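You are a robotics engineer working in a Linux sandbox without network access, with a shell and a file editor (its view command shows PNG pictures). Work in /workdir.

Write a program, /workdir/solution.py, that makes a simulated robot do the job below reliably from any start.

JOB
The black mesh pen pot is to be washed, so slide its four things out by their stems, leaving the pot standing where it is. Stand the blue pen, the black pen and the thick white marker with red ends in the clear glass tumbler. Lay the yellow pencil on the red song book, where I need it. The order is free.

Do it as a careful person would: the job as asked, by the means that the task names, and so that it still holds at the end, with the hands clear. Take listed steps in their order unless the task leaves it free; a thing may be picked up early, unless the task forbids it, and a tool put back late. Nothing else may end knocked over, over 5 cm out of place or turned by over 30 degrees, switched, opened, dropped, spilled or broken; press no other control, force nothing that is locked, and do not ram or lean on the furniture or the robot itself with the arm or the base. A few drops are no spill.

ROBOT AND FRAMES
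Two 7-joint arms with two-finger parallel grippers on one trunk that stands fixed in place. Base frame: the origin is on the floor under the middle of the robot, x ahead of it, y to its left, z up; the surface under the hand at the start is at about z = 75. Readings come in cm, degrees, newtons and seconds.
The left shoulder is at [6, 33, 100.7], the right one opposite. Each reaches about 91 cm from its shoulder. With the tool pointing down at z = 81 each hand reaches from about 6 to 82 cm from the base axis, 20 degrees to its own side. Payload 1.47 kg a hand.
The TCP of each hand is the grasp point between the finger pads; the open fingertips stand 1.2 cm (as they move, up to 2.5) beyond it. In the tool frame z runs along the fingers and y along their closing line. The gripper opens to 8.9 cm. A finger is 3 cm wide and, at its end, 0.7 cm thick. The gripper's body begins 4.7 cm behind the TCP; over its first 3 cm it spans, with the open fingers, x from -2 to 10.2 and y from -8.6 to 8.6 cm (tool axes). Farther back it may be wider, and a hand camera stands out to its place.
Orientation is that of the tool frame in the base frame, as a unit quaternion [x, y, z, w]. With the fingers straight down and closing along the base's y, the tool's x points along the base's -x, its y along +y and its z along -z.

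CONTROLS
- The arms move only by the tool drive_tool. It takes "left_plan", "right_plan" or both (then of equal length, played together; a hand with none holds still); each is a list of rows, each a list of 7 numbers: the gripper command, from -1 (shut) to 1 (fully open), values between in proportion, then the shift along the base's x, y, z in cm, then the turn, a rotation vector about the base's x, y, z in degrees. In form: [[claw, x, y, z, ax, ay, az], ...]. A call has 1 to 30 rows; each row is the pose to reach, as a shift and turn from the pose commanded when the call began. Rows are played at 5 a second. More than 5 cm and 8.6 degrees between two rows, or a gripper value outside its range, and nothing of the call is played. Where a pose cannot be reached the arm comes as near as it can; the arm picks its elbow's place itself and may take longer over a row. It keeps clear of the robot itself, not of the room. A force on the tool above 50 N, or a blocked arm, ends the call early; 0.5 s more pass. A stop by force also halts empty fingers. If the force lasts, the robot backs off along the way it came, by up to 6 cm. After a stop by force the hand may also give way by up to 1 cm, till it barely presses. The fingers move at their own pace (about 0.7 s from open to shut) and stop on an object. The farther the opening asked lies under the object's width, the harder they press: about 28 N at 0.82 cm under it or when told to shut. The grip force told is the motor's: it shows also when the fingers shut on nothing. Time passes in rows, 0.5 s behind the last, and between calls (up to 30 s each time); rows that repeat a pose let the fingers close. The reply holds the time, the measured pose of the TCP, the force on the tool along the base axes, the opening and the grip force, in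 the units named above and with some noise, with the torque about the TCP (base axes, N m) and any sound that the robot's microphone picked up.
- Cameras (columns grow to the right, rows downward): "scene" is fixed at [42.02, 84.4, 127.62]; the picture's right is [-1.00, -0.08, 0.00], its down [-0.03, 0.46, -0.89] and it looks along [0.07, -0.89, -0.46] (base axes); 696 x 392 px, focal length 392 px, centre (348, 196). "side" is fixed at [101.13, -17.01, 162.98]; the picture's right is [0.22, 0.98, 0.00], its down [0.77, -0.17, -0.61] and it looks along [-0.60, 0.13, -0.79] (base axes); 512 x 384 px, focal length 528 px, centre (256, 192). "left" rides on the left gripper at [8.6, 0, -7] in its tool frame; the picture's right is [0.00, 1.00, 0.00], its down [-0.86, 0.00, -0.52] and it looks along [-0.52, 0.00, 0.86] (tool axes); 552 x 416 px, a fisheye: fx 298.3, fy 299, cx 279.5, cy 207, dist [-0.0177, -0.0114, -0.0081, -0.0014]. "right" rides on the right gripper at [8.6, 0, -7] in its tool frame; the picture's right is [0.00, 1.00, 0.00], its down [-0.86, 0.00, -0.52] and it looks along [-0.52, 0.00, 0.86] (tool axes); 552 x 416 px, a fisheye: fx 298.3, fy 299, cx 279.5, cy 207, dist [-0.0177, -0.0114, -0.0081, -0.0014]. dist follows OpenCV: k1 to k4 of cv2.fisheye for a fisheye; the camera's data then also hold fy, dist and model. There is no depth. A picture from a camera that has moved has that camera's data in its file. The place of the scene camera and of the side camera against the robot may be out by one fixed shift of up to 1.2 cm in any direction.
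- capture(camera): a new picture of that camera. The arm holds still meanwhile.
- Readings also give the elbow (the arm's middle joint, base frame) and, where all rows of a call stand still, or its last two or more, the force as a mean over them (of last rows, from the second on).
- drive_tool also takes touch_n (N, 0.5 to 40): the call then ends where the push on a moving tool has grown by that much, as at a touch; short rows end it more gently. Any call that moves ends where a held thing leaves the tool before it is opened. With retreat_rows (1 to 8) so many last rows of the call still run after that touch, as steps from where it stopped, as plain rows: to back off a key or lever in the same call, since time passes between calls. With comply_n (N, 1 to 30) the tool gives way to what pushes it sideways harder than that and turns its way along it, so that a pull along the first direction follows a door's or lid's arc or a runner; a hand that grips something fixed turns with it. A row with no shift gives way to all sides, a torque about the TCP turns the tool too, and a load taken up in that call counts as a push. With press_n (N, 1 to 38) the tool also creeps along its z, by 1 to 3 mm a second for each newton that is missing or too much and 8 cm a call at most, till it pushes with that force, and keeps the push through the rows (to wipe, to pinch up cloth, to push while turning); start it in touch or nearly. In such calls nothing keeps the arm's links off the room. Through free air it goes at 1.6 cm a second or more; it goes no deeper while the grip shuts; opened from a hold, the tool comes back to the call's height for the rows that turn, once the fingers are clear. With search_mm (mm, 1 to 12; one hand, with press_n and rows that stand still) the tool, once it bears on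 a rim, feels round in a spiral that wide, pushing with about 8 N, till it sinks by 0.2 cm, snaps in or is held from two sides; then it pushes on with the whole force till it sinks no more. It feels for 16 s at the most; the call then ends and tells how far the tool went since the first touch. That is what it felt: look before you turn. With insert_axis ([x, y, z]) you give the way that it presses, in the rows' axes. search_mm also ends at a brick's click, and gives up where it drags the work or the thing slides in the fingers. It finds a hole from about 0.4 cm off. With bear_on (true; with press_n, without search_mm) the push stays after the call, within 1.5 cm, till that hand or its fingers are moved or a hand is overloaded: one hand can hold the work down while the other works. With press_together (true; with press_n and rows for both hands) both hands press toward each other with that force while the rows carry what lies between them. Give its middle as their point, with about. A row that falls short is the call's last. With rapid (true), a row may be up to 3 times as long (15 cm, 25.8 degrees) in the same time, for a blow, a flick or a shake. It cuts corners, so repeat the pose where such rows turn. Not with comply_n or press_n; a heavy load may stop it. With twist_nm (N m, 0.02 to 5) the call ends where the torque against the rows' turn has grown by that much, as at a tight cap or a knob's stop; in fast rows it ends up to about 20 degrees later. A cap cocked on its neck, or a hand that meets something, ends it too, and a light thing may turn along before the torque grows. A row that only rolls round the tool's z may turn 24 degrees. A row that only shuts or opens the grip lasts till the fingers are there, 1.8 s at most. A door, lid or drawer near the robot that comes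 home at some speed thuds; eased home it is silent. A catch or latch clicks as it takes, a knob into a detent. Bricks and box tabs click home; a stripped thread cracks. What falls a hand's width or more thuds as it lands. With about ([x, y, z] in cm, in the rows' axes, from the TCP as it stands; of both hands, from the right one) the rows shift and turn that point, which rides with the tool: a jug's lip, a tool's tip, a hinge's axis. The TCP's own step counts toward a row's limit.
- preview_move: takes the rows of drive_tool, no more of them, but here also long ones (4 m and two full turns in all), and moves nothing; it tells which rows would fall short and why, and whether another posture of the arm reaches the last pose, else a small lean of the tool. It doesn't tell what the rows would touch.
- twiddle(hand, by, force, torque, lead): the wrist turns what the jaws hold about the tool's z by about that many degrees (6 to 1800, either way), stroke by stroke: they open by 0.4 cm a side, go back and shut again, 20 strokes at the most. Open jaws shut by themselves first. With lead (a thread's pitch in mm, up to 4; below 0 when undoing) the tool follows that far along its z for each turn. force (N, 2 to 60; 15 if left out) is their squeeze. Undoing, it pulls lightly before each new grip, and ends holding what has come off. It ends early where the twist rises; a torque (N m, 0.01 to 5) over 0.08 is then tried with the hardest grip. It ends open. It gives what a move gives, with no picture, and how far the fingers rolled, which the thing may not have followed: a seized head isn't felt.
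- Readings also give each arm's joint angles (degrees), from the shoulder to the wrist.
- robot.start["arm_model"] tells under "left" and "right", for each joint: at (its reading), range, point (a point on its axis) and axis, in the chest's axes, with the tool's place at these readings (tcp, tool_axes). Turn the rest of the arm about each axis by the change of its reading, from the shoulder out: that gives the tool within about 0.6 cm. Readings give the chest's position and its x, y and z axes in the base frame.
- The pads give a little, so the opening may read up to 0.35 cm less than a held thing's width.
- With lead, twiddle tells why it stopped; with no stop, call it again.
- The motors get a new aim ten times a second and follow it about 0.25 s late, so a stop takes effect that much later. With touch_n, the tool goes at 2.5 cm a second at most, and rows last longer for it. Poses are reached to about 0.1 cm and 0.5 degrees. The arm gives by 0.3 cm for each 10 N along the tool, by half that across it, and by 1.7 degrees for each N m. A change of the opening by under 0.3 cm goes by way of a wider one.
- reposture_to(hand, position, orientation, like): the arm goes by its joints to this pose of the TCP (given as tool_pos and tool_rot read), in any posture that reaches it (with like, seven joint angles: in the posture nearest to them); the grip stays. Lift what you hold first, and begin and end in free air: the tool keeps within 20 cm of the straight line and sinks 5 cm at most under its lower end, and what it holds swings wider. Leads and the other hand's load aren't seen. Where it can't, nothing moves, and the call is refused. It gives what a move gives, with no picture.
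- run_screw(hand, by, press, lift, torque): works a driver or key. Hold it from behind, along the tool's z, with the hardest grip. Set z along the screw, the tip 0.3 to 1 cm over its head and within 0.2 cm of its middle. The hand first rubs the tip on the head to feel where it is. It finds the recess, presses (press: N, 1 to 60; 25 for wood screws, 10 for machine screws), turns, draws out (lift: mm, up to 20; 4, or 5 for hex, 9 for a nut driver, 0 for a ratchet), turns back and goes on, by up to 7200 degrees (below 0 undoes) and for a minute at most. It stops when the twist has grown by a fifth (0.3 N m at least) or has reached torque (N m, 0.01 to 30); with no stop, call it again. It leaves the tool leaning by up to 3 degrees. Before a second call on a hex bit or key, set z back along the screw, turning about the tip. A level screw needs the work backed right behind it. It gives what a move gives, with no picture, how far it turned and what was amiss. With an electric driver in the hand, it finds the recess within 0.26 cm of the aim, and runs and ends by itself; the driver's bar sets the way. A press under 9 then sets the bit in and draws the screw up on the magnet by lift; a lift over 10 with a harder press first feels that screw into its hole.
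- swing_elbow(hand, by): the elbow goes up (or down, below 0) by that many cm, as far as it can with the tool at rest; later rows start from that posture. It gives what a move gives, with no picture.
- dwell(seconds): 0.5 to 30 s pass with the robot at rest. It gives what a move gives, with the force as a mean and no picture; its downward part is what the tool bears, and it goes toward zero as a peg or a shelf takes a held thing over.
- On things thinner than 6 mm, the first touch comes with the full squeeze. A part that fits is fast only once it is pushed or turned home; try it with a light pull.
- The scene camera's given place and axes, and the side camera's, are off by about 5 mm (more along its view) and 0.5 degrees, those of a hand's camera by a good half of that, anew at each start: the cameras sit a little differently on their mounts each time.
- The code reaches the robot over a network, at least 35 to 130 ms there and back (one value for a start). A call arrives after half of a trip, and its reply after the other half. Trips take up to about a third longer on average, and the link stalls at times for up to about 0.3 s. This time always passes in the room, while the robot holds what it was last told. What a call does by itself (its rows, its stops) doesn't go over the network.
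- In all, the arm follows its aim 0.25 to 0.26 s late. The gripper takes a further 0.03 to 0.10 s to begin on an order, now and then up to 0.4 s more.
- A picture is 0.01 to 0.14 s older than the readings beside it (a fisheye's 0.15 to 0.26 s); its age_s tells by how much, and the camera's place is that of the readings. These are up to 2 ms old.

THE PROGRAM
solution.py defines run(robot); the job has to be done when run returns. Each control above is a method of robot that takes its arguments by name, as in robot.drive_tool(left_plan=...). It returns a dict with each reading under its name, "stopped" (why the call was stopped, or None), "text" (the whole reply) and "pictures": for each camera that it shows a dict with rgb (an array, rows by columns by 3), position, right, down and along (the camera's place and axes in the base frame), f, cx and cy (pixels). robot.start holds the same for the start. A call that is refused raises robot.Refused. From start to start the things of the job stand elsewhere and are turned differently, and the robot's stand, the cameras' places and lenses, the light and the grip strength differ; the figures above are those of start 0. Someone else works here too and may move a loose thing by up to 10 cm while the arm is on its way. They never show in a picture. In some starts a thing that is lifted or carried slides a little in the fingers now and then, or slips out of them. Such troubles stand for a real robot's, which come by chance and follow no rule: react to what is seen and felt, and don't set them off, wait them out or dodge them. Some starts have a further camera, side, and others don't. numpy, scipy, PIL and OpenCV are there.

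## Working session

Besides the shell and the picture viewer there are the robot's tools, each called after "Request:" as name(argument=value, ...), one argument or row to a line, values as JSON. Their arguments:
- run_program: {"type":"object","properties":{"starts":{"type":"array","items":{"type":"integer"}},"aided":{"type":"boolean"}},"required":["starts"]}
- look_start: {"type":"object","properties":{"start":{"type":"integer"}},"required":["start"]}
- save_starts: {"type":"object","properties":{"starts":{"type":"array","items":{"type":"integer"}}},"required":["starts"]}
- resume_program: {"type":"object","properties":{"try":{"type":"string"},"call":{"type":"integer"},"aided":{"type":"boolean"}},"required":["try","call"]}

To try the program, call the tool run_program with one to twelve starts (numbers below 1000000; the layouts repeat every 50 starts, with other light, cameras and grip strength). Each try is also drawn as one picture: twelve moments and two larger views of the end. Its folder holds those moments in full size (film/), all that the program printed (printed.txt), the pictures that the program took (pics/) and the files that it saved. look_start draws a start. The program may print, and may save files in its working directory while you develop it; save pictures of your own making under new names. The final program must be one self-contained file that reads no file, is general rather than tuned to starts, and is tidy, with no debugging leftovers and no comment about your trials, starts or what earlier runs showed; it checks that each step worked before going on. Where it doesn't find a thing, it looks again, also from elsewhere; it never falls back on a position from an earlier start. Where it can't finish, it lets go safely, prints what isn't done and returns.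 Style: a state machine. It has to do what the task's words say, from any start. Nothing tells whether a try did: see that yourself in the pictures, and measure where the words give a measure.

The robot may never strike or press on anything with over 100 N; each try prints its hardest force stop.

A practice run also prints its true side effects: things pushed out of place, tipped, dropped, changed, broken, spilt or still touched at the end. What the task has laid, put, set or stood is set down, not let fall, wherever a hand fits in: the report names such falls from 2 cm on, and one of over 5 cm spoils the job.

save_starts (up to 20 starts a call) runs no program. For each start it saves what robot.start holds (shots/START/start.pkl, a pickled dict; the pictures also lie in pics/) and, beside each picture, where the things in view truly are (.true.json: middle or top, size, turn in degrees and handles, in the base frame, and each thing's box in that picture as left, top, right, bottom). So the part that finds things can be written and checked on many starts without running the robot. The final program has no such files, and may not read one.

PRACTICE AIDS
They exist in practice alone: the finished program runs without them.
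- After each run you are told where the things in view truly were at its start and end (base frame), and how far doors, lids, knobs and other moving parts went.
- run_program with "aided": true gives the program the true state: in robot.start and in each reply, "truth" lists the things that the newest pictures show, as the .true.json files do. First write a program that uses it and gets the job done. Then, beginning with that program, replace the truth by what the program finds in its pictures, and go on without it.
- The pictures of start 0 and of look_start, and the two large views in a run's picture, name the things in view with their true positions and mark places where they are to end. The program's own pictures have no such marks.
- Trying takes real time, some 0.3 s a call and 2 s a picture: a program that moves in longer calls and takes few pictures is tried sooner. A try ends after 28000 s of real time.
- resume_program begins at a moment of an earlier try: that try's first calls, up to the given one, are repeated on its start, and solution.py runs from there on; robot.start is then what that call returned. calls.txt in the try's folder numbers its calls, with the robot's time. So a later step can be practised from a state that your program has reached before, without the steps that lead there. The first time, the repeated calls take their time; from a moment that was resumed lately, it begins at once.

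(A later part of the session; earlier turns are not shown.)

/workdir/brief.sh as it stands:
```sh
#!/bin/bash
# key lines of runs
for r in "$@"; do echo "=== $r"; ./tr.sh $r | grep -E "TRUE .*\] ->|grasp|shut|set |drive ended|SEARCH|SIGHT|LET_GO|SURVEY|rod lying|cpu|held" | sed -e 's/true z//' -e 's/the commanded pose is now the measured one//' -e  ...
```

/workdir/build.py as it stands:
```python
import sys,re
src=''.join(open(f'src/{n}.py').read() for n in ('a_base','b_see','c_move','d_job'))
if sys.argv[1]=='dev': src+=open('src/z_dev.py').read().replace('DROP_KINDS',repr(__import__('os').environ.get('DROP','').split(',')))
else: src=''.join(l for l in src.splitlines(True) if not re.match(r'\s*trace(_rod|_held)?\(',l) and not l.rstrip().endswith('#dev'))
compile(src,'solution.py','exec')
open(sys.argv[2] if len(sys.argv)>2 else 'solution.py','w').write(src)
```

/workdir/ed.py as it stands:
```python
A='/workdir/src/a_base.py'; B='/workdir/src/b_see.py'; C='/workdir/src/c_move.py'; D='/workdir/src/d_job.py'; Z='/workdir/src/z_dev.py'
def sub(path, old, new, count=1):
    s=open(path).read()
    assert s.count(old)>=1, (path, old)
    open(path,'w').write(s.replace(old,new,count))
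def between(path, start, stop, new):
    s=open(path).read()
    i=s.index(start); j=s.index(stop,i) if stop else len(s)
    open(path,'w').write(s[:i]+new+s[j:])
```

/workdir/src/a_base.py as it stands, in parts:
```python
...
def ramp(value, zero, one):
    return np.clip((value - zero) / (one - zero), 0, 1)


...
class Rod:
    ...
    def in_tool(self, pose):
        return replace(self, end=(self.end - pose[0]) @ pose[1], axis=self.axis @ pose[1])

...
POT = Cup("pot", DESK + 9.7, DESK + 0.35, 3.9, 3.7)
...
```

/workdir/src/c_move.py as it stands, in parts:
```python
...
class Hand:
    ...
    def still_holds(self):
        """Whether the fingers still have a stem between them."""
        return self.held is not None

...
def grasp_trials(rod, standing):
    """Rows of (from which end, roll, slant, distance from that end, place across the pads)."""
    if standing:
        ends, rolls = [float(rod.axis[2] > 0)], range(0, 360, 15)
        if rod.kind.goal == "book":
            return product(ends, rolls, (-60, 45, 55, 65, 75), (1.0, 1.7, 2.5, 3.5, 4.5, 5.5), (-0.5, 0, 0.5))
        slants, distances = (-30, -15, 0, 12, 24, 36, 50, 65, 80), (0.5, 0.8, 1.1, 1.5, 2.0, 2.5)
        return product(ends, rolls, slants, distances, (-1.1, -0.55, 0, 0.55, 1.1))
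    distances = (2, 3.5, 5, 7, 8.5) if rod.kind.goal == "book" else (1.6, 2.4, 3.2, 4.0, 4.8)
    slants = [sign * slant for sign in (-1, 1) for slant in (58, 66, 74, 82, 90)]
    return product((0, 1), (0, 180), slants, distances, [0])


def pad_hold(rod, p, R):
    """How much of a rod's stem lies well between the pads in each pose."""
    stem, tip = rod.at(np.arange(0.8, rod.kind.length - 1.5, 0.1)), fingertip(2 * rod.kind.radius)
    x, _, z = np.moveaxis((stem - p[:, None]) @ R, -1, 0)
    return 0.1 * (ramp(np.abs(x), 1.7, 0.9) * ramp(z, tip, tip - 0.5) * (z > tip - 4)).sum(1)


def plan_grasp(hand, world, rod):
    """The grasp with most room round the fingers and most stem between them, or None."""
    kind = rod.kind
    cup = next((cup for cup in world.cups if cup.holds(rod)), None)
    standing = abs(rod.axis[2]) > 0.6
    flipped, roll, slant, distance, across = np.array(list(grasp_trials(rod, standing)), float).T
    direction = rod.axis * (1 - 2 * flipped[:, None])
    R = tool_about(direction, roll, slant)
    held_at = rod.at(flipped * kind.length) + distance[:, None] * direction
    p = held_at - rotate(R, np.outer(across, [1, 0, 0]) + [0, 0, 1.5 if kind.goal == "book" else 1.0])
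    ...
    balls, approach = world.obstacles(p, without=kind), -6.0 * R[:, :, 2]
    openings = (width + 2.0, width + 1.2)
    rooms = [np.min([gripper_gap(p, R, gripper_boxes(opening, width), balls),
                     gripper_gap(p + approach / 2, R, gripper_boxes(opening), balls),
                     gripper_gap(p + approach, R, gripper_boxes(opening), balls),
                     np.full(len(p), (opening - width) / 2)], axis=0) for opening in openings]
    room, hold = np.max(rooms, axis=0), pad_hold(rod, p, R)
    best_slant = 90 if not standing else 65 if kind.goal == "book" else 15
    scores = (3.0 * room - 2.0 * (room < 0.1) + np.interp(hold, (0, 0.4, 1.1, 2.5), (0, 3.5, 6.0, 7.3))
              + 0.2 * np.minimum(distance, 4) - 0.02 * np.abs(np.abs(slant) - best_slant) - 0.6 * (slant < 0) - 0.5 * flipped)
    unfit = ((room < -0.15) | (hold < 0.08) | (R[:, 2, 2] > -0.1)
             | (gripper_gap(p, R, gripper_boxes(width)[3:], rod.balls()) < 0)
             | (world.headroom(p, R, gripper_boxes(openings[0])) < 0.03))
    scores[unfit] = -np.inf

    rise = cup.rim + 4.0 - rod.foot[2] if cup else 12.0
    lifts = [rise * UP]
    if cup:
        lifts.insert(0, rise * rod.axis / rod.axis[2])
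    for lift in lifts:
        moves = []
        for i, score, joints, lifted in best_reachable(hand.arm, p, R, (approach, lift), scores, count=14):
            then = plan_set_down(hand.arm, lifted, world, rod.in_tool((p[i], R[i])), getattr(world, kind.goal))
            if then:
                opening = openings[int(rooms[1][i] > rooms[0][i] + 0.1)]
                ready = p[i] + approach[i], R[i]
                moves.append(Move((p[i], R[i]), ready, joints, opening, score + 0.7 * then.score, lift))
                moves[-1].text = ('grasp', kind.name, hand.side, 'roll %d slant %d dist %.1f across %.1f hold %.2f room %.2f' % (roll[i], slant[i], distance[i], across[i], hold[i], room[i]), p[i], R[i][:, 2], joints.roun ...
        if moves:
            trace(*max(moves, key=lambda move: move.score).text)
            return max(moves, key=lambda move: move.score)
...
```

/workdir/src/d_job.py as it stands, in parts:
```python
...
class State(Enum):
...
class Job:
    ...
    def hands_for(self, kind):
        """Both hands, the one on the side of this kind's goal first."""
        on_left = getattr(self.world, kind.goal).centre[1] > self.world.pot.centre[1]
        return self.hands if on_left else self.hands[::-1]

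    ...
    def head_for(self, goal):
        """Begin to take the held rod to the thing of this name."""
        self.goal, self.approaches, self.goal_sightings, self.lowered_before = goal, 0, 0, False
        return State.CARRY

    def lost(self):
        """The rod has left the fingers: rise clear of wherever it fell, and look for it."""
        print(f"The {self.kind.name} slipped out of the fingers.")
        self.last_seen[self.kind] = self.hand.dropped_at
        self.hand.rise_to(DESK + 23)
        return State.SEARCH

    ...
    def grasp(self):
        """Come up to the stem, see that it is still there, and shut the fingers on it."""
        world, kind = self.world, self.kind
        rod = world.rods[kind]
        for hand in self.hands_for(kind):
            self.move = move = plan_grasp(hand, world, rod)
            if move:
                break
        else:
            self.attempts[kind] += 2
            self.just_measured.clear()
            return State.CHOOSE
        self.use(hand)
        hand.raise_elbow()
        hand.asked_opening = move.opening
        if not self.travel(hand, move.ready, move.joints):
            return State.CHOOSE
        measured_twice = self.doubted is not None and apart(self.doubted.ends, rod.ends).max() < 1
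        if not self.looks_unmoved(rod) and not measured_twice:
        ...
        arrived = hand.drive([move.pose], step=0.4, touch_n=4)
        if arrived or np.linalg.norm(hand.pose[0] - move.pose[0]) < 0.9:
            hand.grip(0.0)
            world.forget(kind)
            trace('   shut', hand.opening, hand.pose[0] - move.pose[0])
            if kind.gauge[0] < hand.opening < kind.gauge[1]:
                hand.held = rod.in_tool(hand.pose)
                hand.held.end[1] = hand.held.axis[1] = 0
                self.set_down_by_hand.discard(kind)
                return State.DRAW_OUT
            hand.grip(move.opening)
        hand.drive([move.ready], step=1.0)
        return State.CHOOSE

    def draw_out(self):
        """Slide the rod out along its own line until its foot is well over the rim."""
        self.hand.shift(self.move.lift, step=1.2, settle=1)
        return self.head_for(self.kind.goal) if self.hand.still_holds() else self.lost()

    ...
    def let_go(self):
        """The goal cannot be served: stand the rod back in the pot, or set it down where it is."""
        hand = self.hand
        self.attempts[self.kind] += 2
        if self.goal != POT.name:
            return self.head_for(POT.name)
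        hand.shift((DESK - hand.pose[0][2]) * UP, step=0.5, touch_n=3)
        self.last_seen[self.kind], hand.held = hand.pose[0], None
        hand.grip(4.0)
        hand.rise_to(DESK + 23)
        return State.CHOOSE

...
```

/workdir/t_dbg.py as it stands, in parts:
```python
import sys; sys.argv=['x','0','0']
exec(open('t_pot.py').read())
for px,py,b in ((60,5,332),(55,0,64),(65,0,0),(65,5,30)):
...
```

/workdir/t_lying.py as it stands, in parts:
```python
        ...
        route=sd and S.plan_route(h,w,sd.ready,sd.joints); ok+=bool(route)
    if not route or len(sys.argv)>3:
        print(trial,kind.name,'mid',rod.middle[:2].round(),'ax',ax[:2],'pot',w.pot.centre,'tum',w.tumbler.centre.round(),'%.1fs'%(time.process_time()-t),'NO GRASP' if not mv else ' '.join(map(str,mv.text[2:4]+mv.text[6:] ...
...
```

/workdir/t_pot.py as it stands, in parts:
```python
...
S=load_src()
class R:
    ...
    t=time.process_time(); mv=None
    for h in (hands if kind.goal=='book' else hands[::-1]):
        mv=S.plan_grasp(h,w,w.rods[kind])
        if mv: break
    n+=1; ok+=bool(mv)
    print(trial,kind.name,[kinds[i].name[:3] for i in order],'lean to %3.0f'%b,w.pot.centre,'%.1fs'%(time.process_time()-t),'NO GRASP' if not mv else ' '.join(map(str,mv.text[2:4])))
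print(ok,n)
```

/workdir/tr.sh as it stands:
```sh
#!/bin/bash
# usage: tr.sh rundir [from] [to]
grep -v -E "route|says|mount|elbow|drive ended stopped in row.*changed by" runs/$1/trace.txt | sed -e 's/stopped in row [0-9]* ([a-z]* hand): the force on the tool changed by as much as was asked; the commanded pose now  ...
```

```bash
cd /workdir && python3 build.py dev
```

```text
(no output)
```

Request:
run_program(
  starts=[11,14,15,16,17,18,19],
  aided=true,
)

```text
start 11: the program ran to its end; ended at 366 s after 204 calls; force stops 0; side effects: none; picture: runs/011_start11/film.png
truly, at the start (base frame, cm): pencil middle [57.8, 3.4, 83.9], turned 151.0 degrees; song book middle [43.4, 26.1, 75.7], turned -128.0 degrees; pen middle [54.9, 2.2, 82.5], turned 92.0 degrees; tumbler middle [54.8, -26.3, 79.6], turned -157.0 degrees; marker pen middle [55.2, 6.6, 82.1], turned 17.0 degrees; pen middle [57.5, 6.3, 82.5], turned -154.0 degrees; pen pot middle [55.0, 5.0, 79.9], turned -90.0 degrees; top c key middle [66.5, 36.6, 81.0], turned to -0.0 degrees (shut 0.0, open 3.0); highest b key middle [65.7, 38.7, 81.0], turned to -0.0 degrees (shut 0.0, open 3.0); highest a key middle [65.6, 41.2, 81.0], turned to -0.0 degrees (shut 0.0, open 3.0); highest a sharp key middle [69.1, 39.8, 82.3], turned to -0.0 degrees (shut 0.0, open 3.0); highest g key middle [65.6, 43.7, 81.0], turned to -0.0 degrees (shut 0.0, open 3.0); highest g sharp key middle [69.1, 42.4, 82.3], turned to -0.0 degrees (shut 0.0, open 3.0); highest f key middle [65.7, 46.2, 81.0], turned to -0.0 degrees (shut 0.0, open 3.0)
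truly, at the end (base frame, cm): pencil middle [43.0, 25.9, 76.8], turned 90.0 degrees; song book middle [43.4, 26.1, 75.7], turned -128.0 degrees; pen middle [55.0, -29.1, 83.2], turned 92.0 degrees; tumbler middle [54.8, -26.3, 79.6], turned -157.0 degrees; marker pen middle [57.3, -25.5, 83.0], turned -159.0 degrees; pen middle [53.1, -23.8, 83.1], turned -40.0 degrees; highest b key middle [65.7, 38.7, 81.0], turned to -0.0 degrees (shut 0.0, open 3.0); highest a key middle [65.6, 41.2, 81.0], turned to -0.0 degrees (shut 0.0, open 3.0); highest g key middle [65.6, 43.7, 81.0], turned to -0.0 degrees (shut 0.0, open 3.0); top c key middle [66.5, 36.6, 81.0], turned to -0.0 degrees (shut 0.0, open 3.0); highest f key middle [65.7, 46.2, 81.0], turned to -0.0 degrees (shut 0.0, open 3.0); highest e key middle [65.8, 48.1, 81.0], turned to -0.0 degrees (shut 0.0, open 3.0); highest a sharp key middle [69.1, 39.8, 82.3], turned to -0.0 degrees (shut 0.0, open 3.0); highest g sharp key middle [69.1, 42.4, 82.3], turned to -0.0 degrees (shut 0.0, open 3.0); highest d key middle [65.8, 50.7, 81.0], turned to -0.0 degrees (shut 0.0, open 3.0); highest f sharp key middle [69.1, 45.1, 82.3], turned to -0.0 degrees (shut 0.0, open 3.0)
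truly, parts that move: top c key turns from 0 (shut) to 3 (open) degrees: -0 at the start, -0 to -0 on the way, -0 at the end; highest b key turns from 0 (shut) to 3 (open) degrees: -0 at the start, -0 to -0 on the way, -0 at the end; highest a key turns from 0 (shut) to 3 (open) degrees: -0 at the start, -0 to -0 on the way, -0 at the end; highest a sharp key turns from 0 (shut) to 3 (open) degrees: -0 at the start, -0 to -0 on the way, -0 at the end; highest g key turns from 0 (shut) to 3 (open) degrees: -0 at the start, -0 to -0 on the way, -0 at the end; highest g sharp key turns from 0 (shut) to 3 (open) degrees: -0 at the start, -0 to -0 on the way, -0 at the end; highest f key turns from 0 (shut) to 3 (open) degrees: -0 at the start, -0 to -0 on the way, -0 at the end; highest e key turns from 0 (shut) to 3 (open) degrees: -0 at the start, -0 to -0 on the way, -0 at the end
Done: the three pens stand in the tumbler and the pencil lies on the book.

start 14: the program ran to its end; ended at 386 s after 203 calls; force stops 0; side effects: none; picture: runs/011_start14/film.png
truly, at the start (base frame, cm): pencil middle [62.8, 3.4, 83.9], turned 151.0 degrees; song book middle [51.3, 27.2, 75.7], turned 168.0 degrees; pen middle [59.9, 2.2, 82.5], turned 92.0 degrees; tumbler middle [60.5, -21.9, 79.6], turned -26.0 degrees; marker pen middle [60.2, 6.7, 82.1], turned 17.0 degrees; pen middle [62.5, 6.3, 82.5], turned -154.0 degrees; pen pot middle [60.0, 5.0, 79.9], turned -90.0 degrees; top c key middle [71.5, 36.6, 81.0], turned to -0.0 degrees (shut 0.0, open 3.0); highest b key middle [70.7, 38.7, 81.0], turned to -0.0 degrees (shut 0.0, open 3.0); highest a key middle [70.6, 41.2, 81.0], turned to -0.0 degrees (shut 0.0, open 3.0); highest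 a sharp key middle [74.1, 39.8, 82.3], turned to -0.0 degrees (shut 0.0, open 3.0)
truly, at the end (base frame, cm): pencil middle [51.1, 26.7, 76.8], turned 76.0 degrees; song book middle [51.3, 27.2, 75.7], turned 168.0 degrees; pen middle [58.4, -19.8, 83.2], turned -44.0 degrees; tumbler middle [60.5, -21.9, 79.6], turned -26.0 degrees; marker pen middle [63.0, -21.3, 82.9], turned -161.0 degrees; pen middle [58.9, -24.5, 83.2], turned 60.0 degrees
truly, parts that move: top c key turns from 0 (shut) to 3 (open) degrees: -0 at the start, -0 to -0 on the way, -0 at the end; highest b key turns from 0 (shut) to 3 (open) degrees: -0 at the start, -0 to -0 on the way, -0 at the end; highest a key turns from 0 (shut) to 3 (open) degrees: -0 at the start, -0 to -0 on the way, -0 at the end; highest a sharp key turns from 0 (shut) to 3 (open) degrees: -0 at the start, -0 to -0 on the way, -0 at the end; highest g key turns from 0 (shut) to 3 (open) degrees: -0 at the start, -0 to -0 on the way, -0 at the end; highest g sharp key turns from 0 (shut) to 3 (open) degrees: -0 at the start, -0 to -0 on the way, -0 at the end; highest f key turns from 0 (shut) to 3 (open) degrees: -0 at the start, -0 to -0 on the way, -0 at the end; highest f sharp key turns from 0 (shut) to 3 (open) degrees: -0 at the start, -0 to -0 on the way, -0 at the end
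Done: the three pens stand in the tumbler and the pencil lies on the book.

start 15: the program ran to its end; ended at 427 s after 220 calls; force stops 0; side effects: none; picture: runs/011_start15/film.png
truly, at the start (base frame, cm): pencil middle [62.8, -1.6, 83.9], turned 151.0 degrees; song book middle [45.9, 38.4, 75.7], turned 16.0 degrees; pen middle [59.9, -2.8, 82.5], turned 92.0 degrees; tumbler middle [45.0, -13.8, 79.6], turned 41.0 degrees; marker pen middle [60.2, 1.6, 82.1], turned 17.0 degrees; pen middle [62.5, 1.3, 82.5], turned -154.0 degrees; pen pot middle [60.0, 0.0, 79.9], turned -90.0 degrees; highest b key middle [70.7, 33.7, 81.0], turned to -0.0 degrees (shut 0.0, open 3.0); top c key middle [71.5, 31.6, 81.0], turned to -0.0 degrees (shut 0.0, open 3.0); highest a key middle [70.6, 36.2, 81.0], turned to -0.0 degrees (shut 0.0, open 3.0); highest g key middle [70.6, 38.7, 81.0], turned to -0.0 degrees (shut 0.0, open 3.0); highest a sharp key middle [74.1, 34.8, 82.3], turned to -0.0 degrees (shut 0.0, open 3.0); highest f key middle [70.7, 41.2, 81.0], turned to -0.0 degrees (shut 0.0, open 3.0); highest g sharp key middle [74.1, 37.4, 82.3], turned to -0.0 degrees (shut 0.0, open 3.0); highest e key middle [70.8, 43.1, 81.0], turned to -0.0 degrees (shut 0.0, open 3.0); highest f sharp key middle [74.1, 40.1, 82.3], turned to -0.0 degrees (shut 0.0, open 3.0)
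truly, at the end (base frame, cm): pencil middle [46.1, 38.3, 76.8], turned 108.0 degrees; song book middle [45.9, 38.4, 75.7], turned 16.0 degrees; pen middle [42.4, -12.5, 83.2], turned -27.0 degrees; tumbler middle [45.0, -13.8, 79.6], turned 40.0 degrees; marker pen middle [47.1, -12.4, 83.0], turned -148.0 degrees; pen middle [45.7, -16.8, 83.2], turned 103.0 degrees
truly, parts that move: highest b key turns from 0 (shut) to 3 (open) degrees: -0 at the start, -0 to -0 on the way, -0 at the end; top c key turns from 0 (shut) to 3 (open) degrees: -0 at the start, -0 to -0 on the way, -0 at the end; highest a key turns from 0 (shut) to 3 (open) degrees: -0 at the start, -0 to -0 on the way, -0 at the end; highest g key turns from 0 (shut) to 3 (open) degrees: -0 at the start, -0 to -0 on the way, -0 at the end; highest a sharp key turns from 0 (shut) to 3 (open) degrees: -0 at the start, -0 to -0 on the way, -0 at the end; highest f key turns from 0 (shut) to 3 (open) degrees: -0 at the start, -0 to -0 on the way, -0 at the end; highest g sharp key turns from 0 (shut) to 3 (open) degrees: -0 at the start, -0 to -0 on the way, -0 at the end; highest e key turns from 0 (shut) to 3 (open) degrees: -0 at the start, -0 to -0 on the way, -0 at the end
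Done: the three pens stand in the tumbler and the pencil lies on the book.

start 16: the program ran to its end; ended at 389 s after 202 calls; force stops 0; side effects: none; picture: runs/011_start16/film.png
truly, at the start (base frame, cm): pencil middle [67.8, -1.6, 83.9], turned 151.0 degrees; song book middle [53.1, 18.4, 75.7], turned 123.0 degrees; pen middle [64.9, -2.8, 82.5], turned 92.0 degrees; tumbler middle [62.0, -16.9, 79.6], turned -131.0 degrees; marker pen middle [65.2, 1.7, 82.1], turned 17.0 degrees; pen middle [67.5, 1.3, 82.5], turned -154.0 degrees
truly, at the end (base frame, cm): pencil middle [53.2, 18.5, 76.8], turned -148.0 degrees; song book middle [53.1, 18.4, 75.7], turned 123.0 degrees; pen middle [61.9, -19.9, 83.2], turned 100.0 degrees; tumbler middle [62.0, -16.9, 79.6], turned -131.0 degrees; marker pen middle [64.3, -15.8, 82.9], turned -156.0 degrees; pen middle [59.5, -15.2, 83.2], turned -24.0 degrees
truly, parts that move: highest b key turns from 0 (shut) to 3 (open) degrees: -0 at the start, -0 to -0 on the way, -0 at the end; highest a key turns from 0 (shut) to 3 (open) degrees: -0 at the start, -0 to -0 on the way, -0 at the end; top c key turns from 0 (shut) to 3 (open) degrees: -0 at the start, -0 to -0 on the way, -0 at the end; highest g key turns from 0 (shut) to 3 (open) degrees: -0 at the start, -0 to -0 on the way, -0 at the end; highest f key turns from 0 (shut) to 3 (open) degrees: -0 at the start, -0 to -0 on the way, -0 at the end; highest a sharp key turns from 0 (shut) to 3 (open) degrees: -0 at the start, -0 to -0 on the way, -0 at the end; highest e key turns from 0 (shut) to 3 (open) degrees: -0 at the start, -0 to -0 on the way, -0 at the end; highest g sharp key turns from 0 (shut) to 3 (open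) degrees: -0 at the start, -0 to -0 on the way, -0 at the end
Done: the three pens stand in the tumbler and the pencil lies on the book.

start 17: the program ran to its end; ended at 462 s after 243 calls; force stops 0; side effects: none; picture: runs/011_start17/film.png
truly, at the start (base frame, cm): pencil middle [62.8, 3.4, 83.9], turned 151.0 degrees; song book middle [46.6, 22.1, 75.7], turned 76.0 degrees; pen middle [59.9, 2.2, 82.5], turned 92.0 degrees; tumbler middle [59.0, -32.7, 79.6], turned 5.0 degrees; marker pen middle [60.2, 6.7, 82.1], turned 17.0 degrees; pen middle [62.5, 6.3, 82.5], turned -154.0 degrees; pen pot middle [60.0, 5.0, 79.9], turned -90.0 degrees; top c key middle [71.5, 36.6, 81.0], turned to -0.0 degrees (shut 0.0, open 3.0); highest b key middle [70.7, 38.7, 81.0], turned to -0.0 degrees (shut 0.0, open 3.0); highest a key middle [70.6, 41.2, 81.0], turned to -0.0 degrees (shut 0.0, open 3.0)
truly, at the end (base frame, cm): pencil middle [46.8, 21.7, 76.8], turned 38.0 degrees; song book middle [46.6, 22.1, 75.7], turned 76.0 degrees; pen middle [56.3, -34.1, 83.1], turned 25.0 degrees; tumbler middle [59.0, -32.7, 79.6], turned 5.0 degrees; marker pen middle [61.5, -32.1, 82.9], turned -162.0 degrees; pen middle [57.6, -30.4, 83.2], turned -56.0 degrees
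truly, parts that move: top c key turns from 0 (shut) to 3 (open) degrees: -0 at the start, -0 to -0 on the way, -0 at the end; highest b key turns from 0 (shut) to 3 (open) degrees: -0 at the start, -0 to -0 on the way, -0 at the end; highest a key turns from 0 (shut) to 3 (open) degrees: -0 at the start, -0 to -0 on the way, -0 at the end; highest a sharp key turns from 0 (shut) to 3 (open) degrees: -0 at the start, -0 to -0 on the way, -0 at the end; highest g key turns from 0 (shut) to 3 (open) degrees: -0 at the start, -0 to -0 on the way, -0 at the end; highest g sharp key turns from 0 (shut) to 3 (open) degrees: -0 at the start, -0 to -0 on the way, -0 at the end; highest f key turns from 0 (shut) to 3 (open) degrees: -0 at the start, -0 to -0 on the way, -0 at the end; highest f sharp key turns from 0 (shut) to 3 (open) degrees: -0 at the start, -0 to -0 on the way, -0 at the end
The blue pen slipped out of the fingers.
The pencil slipped out of the fingers.
Done: the three pens stand in the tumbler and the pencil lies on the book.

start 18: the program ran to its end; ended at 362 s after 201 calls; force stops 0; side effects: none; picture: runs/011_start18/film.png
truly, at the start (base frame, cm): pencil middle [57.8, -1.6, 83.9], turned 151.0 degrees; song book middle [42.0, 23.6, 75.7], turned -120.0 degrees; pen middle [54.9, -2.8, 82.5], turned 92.0 degrees; tumbler middle [54.5, -25.5, 79.6], turned 36.0 degrees; marker pen middle [55.2, 1.7, 82.1], turned 17.0 degrees; pen middle [57.5, 1.3, 82.5], turned -154.0 degrees; top c key middle [66.5, 31.6, 81.0], turned to -0.0 degrees (shut 0.0, open 3.0); highest b key middle [65.7, 33.7, 81.0], turned to -0.0 degrees (shut 0.0, open 3.0); pen pot middle [55.0, 0.0, 79.9], turned -90.0 degrees; highest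 a key middle [65.6, 36.2, 81.0], turned to -0.0 degrees (shut 0.0, open 3.0); highest a sharp key middle [69.1, 34.8, 82.3], turned to -0.0 degrees (shut 0.0, open 3.0); highest g key middle [65.6, 38.7, 81.0], turned to -0.0 degrees (shut 0.0, open 3.0); highest g sharp key middle [69.1, 37.4, 82.3], turned to -0.0 degrees (shut 0.0, open 3.0); highest f key middle [65.7, 41.2, 81.0], turned to -0.0 degrees (shut 0.0, open 3.0); highest f sharp key middle [69.1, 40.1, 82.3], turned to -0.0 degrees (shut 0.0, open 3.0); highest e key middle [65.8, 43.1, 81.0], turned to -0.0 degrees (shut 0.0, open 3.0)
truly, at the end (base frame, cm): pencil middle [42.0, 23.4, 76.8], turned 98.0 degrees; song book middle [42.0, 23.6, 75.7], turned -120.0 degrees; pen middle [54.4, -28.4, 83.2], turned 92.0 degrees; tumbler middle [54.5, -25.5, 79.6], turned 36.0 degrees; marker pen middle [56.7, -24.2, 83.0], turned -144.0 degrees; pen middle [52.4, -23.5, 83.2], turned -34.0 degrees; highest g key middle [65.6, 38.7, 81.0], turned to -0.0 degrees (shut 0.0, open 3.0); highest a key middle [65.6, 36.2, 81.0], turned to -0.0 degrees (shut 0.0, open 3.0); highest f key middle [65.7, 41.2, 81.0], turned to -0.0 degrees (shut 0.0, open 3.0); highest b key middle [65.7, 33.7, 81.0], turned to -0.0 degrees (shut 0.0, open 3.0); highest e key middle [65.8, 43.1, 81.0], turned to -0.0 degrees (shut 0.0, open 3.0); highest d key middle [65.8, 45.7, 81.0], turned to -0.0 degrees (shut 0.0, open 3.0); top c key middle [66.5, 31.6, 81.0], turned to -0.0 degrees (shut 0.0, open 3.0); highest c key middle [65.8, 48.2, 81.0], turned to -0.0 degrees (shut 0.0, open 3.0); highest g sharp key middle [69.1, 37.4, 82.3], turned to -0.0 degrees (shut 0.0, open 3.0); high b key middle [65.7, 50.1, 81.0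], turned to -0.0 degrees (shut 0.0, open 3.0)
truly, parts that move: top c key turns from 0 (shut) to 3 (open) degrees: -0 at the start, -0 to -0 on the way, -0 at the end; highest b key turns from 0 (shut) to 3 (open) degrees: -0 at the start, -0 to -0 on the way, -0 at the end; highest a key turns from 0 (shut) to 3 (open) degrees: -0 at the start, -0 to -0 on the way, -0 at the end; highest a sharp key turns from 0 (shut) to 3 (open) degrees: -0 at the start, -0 to -0 on the way, -0 at the end; highest g key turns from 0 (shut) to 3 (open) degrees: -0 at the start, -0 to -0 on the way, -0 at the end; highest g sharp key turns from 0 (shut) to 3 (open) degrees: -0 at the start, -0 to -0 on the way, -0 at the end; highest f key turns from 0 (shut) to 3 (open) degrees: -0 at the start, -0 to -0 on the way, -0 at the end; highest f sharp key turns from 0 (shut) to 3 (open) degrees: -0 at the start, -0 to -0 on the way, -0 at the end
Done: the three pens stand in the tumbler and the pencil lies on the book.

start 19: the program ran to its end; ended at 406 s after 208 calls; force stops 0; side effects: none; picture: runs/011_start19/film.png
truly, at the start (base frame, cm): pencil middle [67.8, 3.4, 83.9], turned 151.0 degrees; song book middle [55.3, 25.6, 75.7], turned 98.0 degrees; pen middle [64.9, 2.2, 82.5], turned 92.0 degrees; tumbler middle [64.6, -27.2, 79.6], turned -121.0 degrees; marker pen middle [65.2, 6.6, 82.1], turned 17.0 degrees; pen middle [67.5, 6.3, 82.5], turned -154.0 degrees
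truly, at the end (base frame, cm): pencil middle [55.1, 25.5, 76.8], turned -142.0 degrees; song book middle [55.3, 25.6, 75.7], turned 98.0 degrees; pen middle [63.0, -24.8, 83.1], turned -55.0 degrees; tumbler middle [64.6, -27.2, 79.6], turned -121.0 degrees; marker pen middle [67.1, -26.6, 82.9], turned -162.0 degrees; pen middle [63.1, -29.9, 83.2], turned 58.0 degrees
truly, parts that move: highest b key turns from 0 (shut) to 3 (open) degrees: -0 at the start, -0 to -0 on the way, -0 at the end; top c key turns from 0 (shut) to 3 (open) degrees: -0 at the start, -0 to -0 on the way, -0 at the end; highest a key turns from 0 (shut) to 3 (open) degrees: -0 at the start, -0 to -0 on the way, -0 at the end; highest g key turns from 0 (shut) to 3 (open) degrees: -0 at the start, -0 to -0 on the way, -0 at the end; highest a sharp key turns from 0 (shut) to 3 (open) degrees: -0 at the start, -0 to -0 on the way, -0 at the end; highest f key turns from 0 (shut) to 3 (open) degrees: -0 at the start, -0 to -0 on the way, -0 at the end; highest g sharp key turns from 0 (shut) to 3 (open) degrees: -0 at the start, -0 to -0 on the way, -0 at the end; highest e key turns from 0 (shut) to 3 (open) degrees: -0 at the start, -0 to -0 on the way, -0 at the end
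Done: the three pens stand in the tumbler and the pencil lies on the book.
```

```bash
cd /workdir; ./brief.sh 011_start15 011_start17 011_start19 | cut -c1-150; for s in 11 14 16 18; do ./brief.sh 011_start$s | grep -E "grasp|TRUE|drive|SEARCH|SIGHT" | cut -c1-120; done
```

```text
=== 011_start15
[ 0.0 0] ## SURVEY None
[104.8 62] grasp marker right roll 120 slant 0 dist 1.5 across -1.1 hold 1.50 room 1.00
[127.3 68] shut 1.66 [-0.02 -0.08 0.06]
[132.9 71] held slide -0.4 score 0.53 at0 0.50 w 1.66 ERR [-0.05 -0.12 -0.07] [88.1, 101.8] yaw -146.0 tilt 82
[140.3 73] set TOUCH [0.07 0.02 0.27] w 1.66
[180.5 102] grasp blue pen right roll 30 slant 12 dist 2.0 across -0.6 hold 2.51 room 1.00
[203.4 108] shut 1.0 [-0.07 0.06 0.04]
[209.8 111] held slide 0.2 score 0.25 at0 0.22 w 1.00 ERR [0.01 0.08 0.33] [87.7, 101.9] yaw -28.0 tilt 81
[217.0 113] set TOUCH [0.01 0.01 0.54] w 1.0
[262.2 143] grasp pencil left roll 225 slant 55 dist 2.5 across 0.5 hold 2.68 room 1.00
[273.3 148] shut 0.77 [-0.02 -0.04 0.09]
[282.0 151] held slide -0.8 score 0.34 at0 0.34 w 0.77 ERR [-0.03 0.04 -0.02] [89.3, 90.9] yaw 108.0 tilt 101
[289.7 153] set TOUCH [ 0.03 -0.01 -0.06] w 0.77
[309.8 166] rod lying 4 pencil score 0.34 mid [45.96 38.62 76.66] axis [-0.3 0.95 -0.01] ERR [-0.14 0.32 -0.14] [76.4, 77.2] yaw 108.0 tilt 94
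[332.6 180] grasp black pen right roll 210 slant 24 dist 2.0 across 0.6 hold 2.53 room 0.89
[353.6 186] shut 1.03 [-0. -0.02 -0.03]
[360.8 189] held slide -0.1 score 0.46 at0 0.44 w 1.02 ERR [-0.17 0.3 0. ] [88.2, 102.4] yaw 100.0 tilt 87
[368.2 191] set TOUCH [-0.06 -0. 0.21] w 1.02
[416.4 218] rod lying 4 pencil score 0.33 mid [45.95 38.64 76.76] axis [-0.31 0.95 -0. ] ERR [-0.15 0.34 -0.04] [76.4, 77.2] yaw 108.0 tilt 94
[427.0 220] cpu 31.321389861
=== 011_start17
[ 0.0 0] ## SURVEY None
[ 81.8 51] grasp marker right roll 120 slant 12 dist 0.8 across -1.1 hold 1.20 room 1.00
[ 96.2 56] shut 1.67 [ 0.05 0.06 -0.15]
[103.8 59] held slide -0.1 score 0.49 at0 0.48 w 1.67 ERR [-0.19 0.01 -0.02] [88.0, 101.8] yaw -161.0 tilt 83
[111.1 61] set TOUCH [-0.02 0.01 0.25] w 1.67
[149.3 89] grasp blue pen right roll 30 slant 12 dist 2.0 across -0.6 hold 2.51 room 1.00
[170.1 95] shut 1.0 [-0.08 -0.02 -0. ]
[175.2 97] drive ended stopped in row 8 (right hand): the held thing left the tool; [ 58.12 -16.4 101.38] goal [ 56.62 -30.22 101.15] [ 24.2 4.5 -9. 
[175.2 97] ## SEARCH blue pen
[188.5 105] rod lying 4 blue pen score 0.74 mid [ 62.87 -13.23 75.53] axis [-0.42 0.91 0. ] ERR [-0.03 -0.03 0.03] [74.9, 76.2] yaw 114.0 tilt 162
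[188.5 105] grasp blue pen right roll 180 slant 90 dist 2.4 across 0.0 hold 2.20 room 1.00
[198.8 110] shut 1.22 [ 0.09 0.04 -0.05]
[201.5 111] ## SIGHT_GOAL blue pen
[208.1 115] held slide -0.2 score 0.08 at0 0.08 w 1.22 ERR [0.03 0. 0.08] [88.0, 102.3] yaw 30.0 tilt 97
[215.7 117] set TOUCH [-0.02 -0.03 0.21] w 1.22
[267.9 148] grasp pencil left roll 105 slant 65 dist 2.5 across -0.5 hold 2.53 room 1.00
[285.4 154] shut 0.75 [-0.06 -0.04 0.03]
[288.3 155] drive ended stopped in row 12 (left hand): the held thing left the tool; [ 63.87 1.03 101.9 ] goal [ 64.05 0.94 103.53] [ 55.8 42.1 -13. 
[288.3 155] ## SEARCH pencil
[305.2 167] grasp pencil left roll 135 slant 65 dist 2.5 across 0.5 hold 2.61 room 1.00
[316.8 172] shut 0.75 [ 0.01 0.03 -0.06]
[323.3 175] held slide -1.7 score 0.51 at0 0.51 w 0.75 ERR [0.21 0.13 0.02] [89.0, 90.7] yaw 38.0 tilt 75
[330.8 177] set TOUCH [-0.06 0.01 -0.04] w 0.75
[350.4 189] rod lying 4 pencil score 0.40 mid [47.37 22.17 76.72] axis [-0.79 -0.61 0.01] ERR [ 0.57 0.47 -0.08] [76.3, 77.3] yaw 38.0 tilt 72
[373.2 204] grasp black pen right roll 195 slant 24 dist 2.0 across 0.6 hold 2.53 room 1.00
[392.6 210] shut 1.0 [0.07 0.11 0.02]
[399.6 213] held slide -0.6 score 0.33 at0 0.30 w 1.00 ERR [-0.22 0.23 -0.05] [88.2, 102.4] yaw -60.0 tilt 92
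[406.9 215] set TOUCH [0.01 0.06 0.18] w 1.0
[452.1 241] rod lying 4 pencil score 0.41 mid [47.08 21.93 76.68] axis [ 0.79 0.61 -0. ] ERR [ 0.28 0.23 -0.12] [76.3, 77.3] yaw 38.0 tilt 72
[462.1 243] cpu 29.138901903
=== 011_start19
[ 0.0 0] ## SURVEY None
[ 81.5 51] grasp marker right roll 90 slant 24 dist 0.8 across -1.1 hold 1.35 room 0.89
[ 96.0 55] shut 1.69 [ 0.02 -0.06 0.01]
[103.4 58] held slide -0.4 score 0.50 at0 0.49 w 1.69 ERR [-0.14 0.1 -0.02] [88.0, 101.7] yaw -161.0 tilt 82
[111.0 60] set TOUCH [-0.06 -0.09 0.29] w 1.69
[150.1 89] grasp blue pen right roll 30 slant 12 dist 2.0 across -0.6 hold 2.51 room 1.00
[173.0 95] shut 0.99 [0.01 0.02 0.14]
[178.9 98] held slide 0.2 score 0.23 at0 0.23 w 0.99 ERR [0.07 0.02 0.29] [87.9, 102.2] yaw -59.0 tilt 81
[186.0 100] set TOUCH [ 0.11 -0.03 0.43] w 0.99
[230.7 131] grasp pencil left roll 120 slant 65 dist 1.7 across -0.5 hold 2.45 room 1.00
[249.4 137] shut 0.76 [-0.04 0.02 0.01]
[257.6 140] held slide -1.8 score 0.46 at0 0.45 w 0.76 ERR [ 0. -0.05 -0.03] [88.4, 90.1] yaw -142.0 tilt 157
[265.5 142] set TOUCH [ 0.01 -0.01 -0.03] w 0.76
[283.2 154] rod lying 4 pencil score 0.22 mid [54.85 25.33 76.6 ] axis [-0.79 -0.62 0. ] ERR [-0.25 -0.17 -0.2 ] [76.3, 77.3] yaw -142.0 tilt 162
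[311.8 168] grasp black pen right roll 210 slant 36 dist 2.0 across 0.6 hold 2.45 room 0.94
[331.6 174] shut 1.03 [-0.09 0.05 0.05]
[339.4 177] held slide -1.2 score 0.40 at0 0.38 w 1.02 ERR [-0. 0.4 0.14] [88.0, 102.3] yaw 57.0 tilt 85
[346.9 179] set TOUCH [0. 0.08 0.3 ] w 1.02
[396.1 206] rod lying 4 pencil score 0.22 mid [54.65 25.15 76.58] axis [ 0.78 0.62 -0.01] ERR [-0.45 -0.35 -0.22] [76.3, 77.3] yaw -142.0 tilt 162
[406.1 208] cpu 28.638951689
[ 78.8 49] grasp marker right roll 135 slant 12 dist 1.1 across -1.1 hold 1.40 room 0.97
[146.8 88] grasp blue pen right roll 90 slant 12 dist 2.0 across -0.6 hold 2.51 room 1.00
[224.4 130] grasp pencil left roll 225 slant 45 dist 2.5 across 0.5 hold 2.66 room 1.00
[290.6 165] grasp black pen right roll 120 slant 24 dist 2.0 across 0.6 hold 2.53 room 0.99
[ 81.2 51] grasp marker right roll 90 slant 12 dist 1.1 across -1.1 hold 1.40 room 1.00
[149.0 88] grasp blue pen right roll 30 slant 12 dist 2.0 across -0.6 hold 2.51 room 1.00
[226.8 129] grasp pencil left roll 225 slant 55 dist 2.5 across 0.5 hold 2.68 room 1.00
[293.4 163] grasp black pen right roll 225 slant 36 dist 1.5 across 0.0 hold 2.27 room 1.00
[ 79.7 48] grasp marker right roll 45 slant 12 dist 1.1 across -1.1 hold 1.40 room 1.00
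[147.8 86] grasp blue pen right roll 30 slant 12 dist 2.0 across -0.6 hold 2.51 room 1.00
[227.7 127] grasp pencil left roll 120 slant 65 dist 1.7 across -0.5 hold 2.45 room 0.97
[310.1 164] grasp black pen right roll 135 slant 36 dist 1.5 across 0.0 hold 2.27 room 1.00
[ 76.4 47] grasp marker right roll 120 slant 12 dist 1.1 across -1.1 hold 1.40 room 1.00
[142.3 85] grasp blue pen right roll 30 slant 12 dist 2.0 across -0.6 hold 2.51 room 1.00
[220.2 126] grasp pencil left roll 225 slant 55 dist 2.5 across 0.5 hold 2.68 room 1.00
[287.9 163] grasp black pen right roll 150 slant 12 dist 2.0 across 0.6 hold 2.51 room 1.00
```

```bash
cd /workdir && for r in runs/00[789]* runs/01[01]*; do echo -n "$(basename $r) slips $(grep -c slipped $r/printed.txt): "; grep "held slide" $r/trace.txt | sed -e 's/.*ERR \[\([^]]*\)\].*/\1/' | awk '{printf "%.1f ", sqrt($1*$1+$2*$2+$3*$3)}'; echo -n " | set z: "; grep "   set stopped.*changed" $r/trace.txt | sed -e 's/.*got \[\([^]]*\)\].*/\1/' | awk '{printf "%.2f ", $3}'; echo; done; grep -h "left the tool" runs/*/trace.txt | grep "drive ended" | sed -e 's/the commanded.*one//' -e 's/drive ended stopped in//' -e 's/the held thing left the tool;//' | cut -c1-110
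```

```text
007_start1 slips 0: 72.3 79.4 63.0 66.0 97.0 100.0 132.0 134.0  | set z: 0.71 1.06 0.65 -0.03 
007_start2 slips 0: 551.0 554.0 602.0 604.0 696.0 699.0  | set z: 1.11 0.44 -0.03 
007_start3 slips 0: 70.5 82.4 61.0 63.0 93.0 96.0 129.0 133.0 135.0 137.0 139.0 141.0 143.0 145.0 147.0 149.0 151.0 153.0 155.0 173.0 176.0 178.0  | set z: 0.27 0.27 0.18 -0.05 
007_start4 slips 3: 73.2 83.8 63.0 65.0 143.0 181.0 184.0 186.0 188.0 190.0 192.0 194.0 232.0 234.0 236.0  | set z: 0.83 0.56 -0.43 
007_start5 slips 0: 72.6 77.0 62.0 64.0 94.0 97.0 99.0 101.0 103.0 105.0 107.0 111.0 113.0 115.0 117.0 119.0 121.0 141.0 144.0 146.0 148.0 150.0 152.0 154.0 158.0 160.0 162.0 164.0 166.0 168.0 188.0 191.0 221.0 223.0  | set z: 0.24 0.51 -0.04 0.53 
007_start6 slips 0: 74.3 87.5 61.0 63.0 121.0 124.0 157.0 160.0  | set z: 0.29 0.17 -0.03 0.18 
008_start2 slips 1: 0.2 0.5 0.2  | set z: 0.35 0.54 0.15 
008_start4 slips 7: 0.1 0.3 0.4 0.4 0.7 0.8 0.9 0.9 0.9 0.8 0.2 0.3 0.4 0.4 0.5 0.4  | set z: 0.33 0.42 -0.56 0.30 
009_start7 slips 5: 3.7 3.7 0.6 0.7 0.6 0.7 0.1 0.4 0.4  | set z: 3.96 3.92 -0.24 -0.42 -0.02 -0.11 
010_start10 slips 0: 0.1 0.4 0.1 0.1  | set z: 0.27 0.45 -0.01 0.25 
010_start11 slips 0: 0.1 0.3  | set z: 0.24 0.42 
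010_start12 slips 0: 0.2 0.3 0.1 0.3  | set z: 0.28 0.51 -0.04 0.25 
010_start13 slips 0: 0.1 0.4 0.1 0.1  | set z: 0.25 0.45 -0.05 0.28 
010_start8 slips 0: 0.1 0.3 0.2 0.9  | set z: 0.26 0.49 -0.06 0.65 
010_start9 slips 3: 0.3 0.2 0.3 0.7  | set z: 0.53 0.35 -0.44 
011_start11 slips 0: 0.2 0.2 0.1 0.1  | set z: 0.25 0.40 -0.05 0.28 
011_start14 slips 0: 0.1 0.3 0.2 0.3  | set z: 0.26 0.50 -0.03 0.19 
011_start15 slips 0: 0.1 0.3 0.1 0.3  | set z: 0.27 0.54 -0.06 0.21 
011_start16 slips 0: 0.3 0.6 0.1 0.3  | set z: 0.62 0.98 -0.03 0.49 
011_start17 slips 2: 0.2 0.1 0.2 0.3  | set z: 0.25 0.21 -0.04 0.18 
011_start18 slips 0: 0.1 0.2 0.1 0.1  | set z: 0.26 0.42 -0.02 0.17 
011_start19 slips 0: 0.2 0.3 0.1 0.4  | set z: 0.29 0.43 -0.03 0.30 
[232.0  97]     row 10 (right hand):   [62.97  2.06 98.28] goal [62.99  1.98 99.76] [ 51.   23.8 -12.3  96.4 -
[345.6 144]     row 22 (left hand):   [ 52.28  22.88 102.34] goal [51.67 27.98 91.3 ] [ 33.   10.6 -20.1  93.8
[449.6 195]     row 25 (left hand):   [52.51  3.46 98.63] goal [ 57.37   0.67 101.37] [  6.5  16.8   1.5 118.1
[302.1 139]     row 9 (left hand):   [ 65.95   5.16 107.41] goal [51.08 47.52 91.3 ] [ 45.7  20.7  -9.4  88.3 
[462.7 226]     row 13 (left hand):   [47.74 38.31 92.4 ] goal [47.21 39.01 91.29] [  16.4   -7.4  -32.5  133.
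[588.1 294]     row 7 (left hand):   [ 46.18  28.68 106.79] goal [ 42.65  28.05 110.66] [  24.2  -14.5  -20.5 
[756.5 374]     row 13 (left hand):   [48.64 36.69 93.16] goal [47.66 37.63 91.29] [  5.1  -6.6 -19.  131.9  2
[897.4 440]     row 10 (left hand):   [51.71 29.15 88.56] goal [51.63 29.04 91.07] [ 22.    4.  -17.4 126.8   
[987.6 488]     row 1 (left hand):   [49.21 33.32 91.66] goal [49.18 33.3  98.  ] [  3.5  -2.6  -3.  128.3  -2
[1038.5 512]     row 12 (left hand):   [ 50.81  27.81 111.06] goal [ 51.19  27.69 111.17] [  2.   -8.5  -1.5 1
[211.8 103]     row 12 (right hand):   [ 61.   -32.03 101.75] goal [ 60.97 -31.96 101.66] [-35.3  12.2  35.1  
[809.4 366]     row 5 (right hand):   [ 64.01 -35.81  96.1 ] goal [ 60.64 -40.69  99.91] [ -20.9   45.7   19.5
[172.2  95]     row 13 (right hand):   [ 44.62 -31.   100.87] goal [ 42.96 -33.15 100.73] [ -8.7 -17.8  14.5 1
[274.9 150]     row 11 (left hand):   [63.49 -8.12 99.81] goal [ 63.86  -8.37 103.02] [ 61.4  33.1 -18.1  85.7
[315.6 171]     row 9 (left hand):   [53.71 13.1  87.77] goal [53.74 13.06 80.84] [ 59.4  32.3 -31.6  95.6 -11
[175.2  97]     row 8 (right hand):   [ 58.12 -16.4  101.38] goal [ 56.62 -30.22 101.15] [ 24.2   4.5  -9.  10
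[288.3 155]     row 12 (left hand):   [ 63.87   1.03 101.9 ] goal [ 64.05   0.94 103.53] [ 55.8  42.1 -13.   6
```

```bash
cd /workdir && python3 - <<'EOF'
from ed import *
between(C,'    scores = (3.0 * room','    unfit = ','''    scores = (np.interp(room, (-0.15, 0.08, 0.12, 0.6, 1.0), (-2.5, -1.7, 0.3, 1.9, 2.6))
              + np.interp(hold, (0, 0.4, 1.1, 2.3), (0, 3.5, 6.0, 7.4)) + 0.25 * np.minimum(distance, 4)
              - 0.02 * np.abs(np.abs(slant) - best_slant) - 0.6 * (slant < 0) - 0.5 * flipped)
''')
sub(C,'ramp(np.abs(x), 1.7, 0.9)','ramp(np.abs(x), 1.7, 0.7)')
sub(C,'(hold < 0.08)','(hold < 0.03)')
sub(C,'for slant in (58, 66, 74, 82, 90)]','for slant in (36, 47, 58, 66, 74, 82, 90)]')
sub(C,'''def plan_grasp(hand, world, rod):
    """The grasp with most room round the fingers and most stem between them, or None."""''','''def plan_grasp(hand, world, rod, goal):
    """The grasp with most room round the fingers and most stem between them, or None.

    Only grasps from which this hand can go on to set the rod down at the goal are considered.
    """''')
sub(C,'rod.in_tool((p[i], R[i])), getattr(world, kind.goal))','rod.in_tool((p[i], R[i])), goal)')
sub(D,'''        """Come up to the stem, see that it is still there, and shut the fingers on it."""
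        world, kind = self.world, self.kind
        rod = world.rods[kind]
        for hand in self.hands_for(kind):
            self.move = move = plan_grasp(hand, world, rod)
''','''        """Come up to the stem, see that it is still there, and shut the fingers on it.

        A fallen rod that no hand can take all the way to its goal goes by way of the pot.
        """
        world, kind = self.world, self.kind
        rod = world.rods[kind]
        goals = [kind.goal] + [POT.name] * (world.homes[kind] not in (POT.name, kind.goal))
        for goal, hand in product(goals, self.hands_for(kind)):
            self.move = move = plan_grasp(hand, world, rod, getattr(world, goal))
''')
sub(D,'''                self.set_down_by_hand.discard(kind)
                return State.DRAW_OUT''','''                self.set_down_by_hand.discard(kind)
                self.head_for(goal)
                return State.DRAW_OUT''')
sub(D,'''        return self.head_for(self.kind.goal) if self.hand.still_holds() else self.lost()''','''        return State.CARRY if self.hand.still_holds() else self.lost()''')
sub(D,'''        self.goal, self.approaches, self.goal_sightings, self.lowered_before = goal, 0, 0, False
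        return State.CARRY
''','''        self.goal, self.approaches, self.goal_sightings, self.lowered_before = goal, 0, 0, False
''')
sub(D,'''            return self.head_for(POT.name)
''','''            self.head_for(POT.name)
            return State.CARRY
''')
sub('t_pot.py','S.plan_grasp(h,w,w.rods[kind])','S.plan_grasp(h,w,w.rods[kind],getattr(w,kind.goal))')
sub('t_lying.py','''    for h in (hands if kind.goal=='book' else hands[::-1]):
        mv=S.plan_grasp(h,w,rod)
''','''    for goal,h in S.product((goal,w.pot),(hands if kind.goal=='book' else hands[::-1])):
        mv=S.plan_grasp(h,w,rod,goal)
''')
sub('t_lying.py',"if not route or len(sys.argv)>3:","if not route or len(sys.argv)>3 or goal is w.pot or float(mv.text[3].split()[-3])<0.4:")
sub('t_lying.py',"print(trial,kind.name,","print(trial,kind.name,goal.name,")
EOF
(python3 t_lying.py 1 150 | cut -c1-170 > o1.txt & python3 t_lying.py 2 150 | cut -c1-170 > o2.txt; wait); cat o1.txt o2.txt
```

```text
12 marker pot mid [81. -9.] ax [-0.78  0.63] pot [65.  0.] tum [ 53. -13.] 0.3s NO GRASP
34 pencil pot mid [ 74. -12.] ax [ 1.   -0.05] pot [65. -5.] tum [ 63. -40.] 0.4s NO GRASP
57 blue pen pot mid [61. -9.] ax [-0.58 -0.82] pot [60.  0.] tum [ 53. -15.] 0.2s NO GRASP
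75 black pen pot mid [78. -9.] ax [ 0.88 -0.47] pot [65. -5.] tum [ 50. -28.] 0.3s NO GRASP
146 150
6 pencil pot mid [84.  4.] ax [ 0.13 -0.99] pot [65.  0.] tum [ 50. -38.] 0.3s NO GRASP
34 pencil book mid [70. -3.] ax [0.73 0.69] pot [60.  0.] tum [ 60. -37.] 0.3s left roll 180 slant 47 dist 3.5 across 0.0 hold 0.09 room 1.00 [ 51.  64.   0.  50. -45.  7
75 black pen tumbler mid [74.  4.] ax [ 0.85 -0.53] pot [60.  0.] tum [ 53. -12.] 2.8s right roll 180 slant 36 dist 4.0 across 0.0 hold 0.21 room 0.96 [ 49.  61.   0.  62
106 pencil pot mid [ 69. -22.] ax [ 1.   -0.06] pot [65. -5.] tum [ 55. -28.] 2.4s right roll 180 slant 90 dist 5.0 across 0.0 hold 1.44 room 1.00 [10. 33.  0. 93.  0. 54
111 black pen tumbler mid [ 76. -18.] ax [-0.2  -0.98] pot [65. -5.] tum [ 68. -22.] 0.5s right roll 180 slant 36 dist 4.0 across 0.0 hold 0.15 room -0.02 [ -12.   55.   
138 pencil book mid [64. -4.] ax [-0.91  0.41] pot [65.  0.] tum [ 67. -32.] 0.1s left roll 0 slant -82 dist 2.0 across 0.0 hold 0.16 room 0.72 [  35.   30.    0.  101.  
149 150
```

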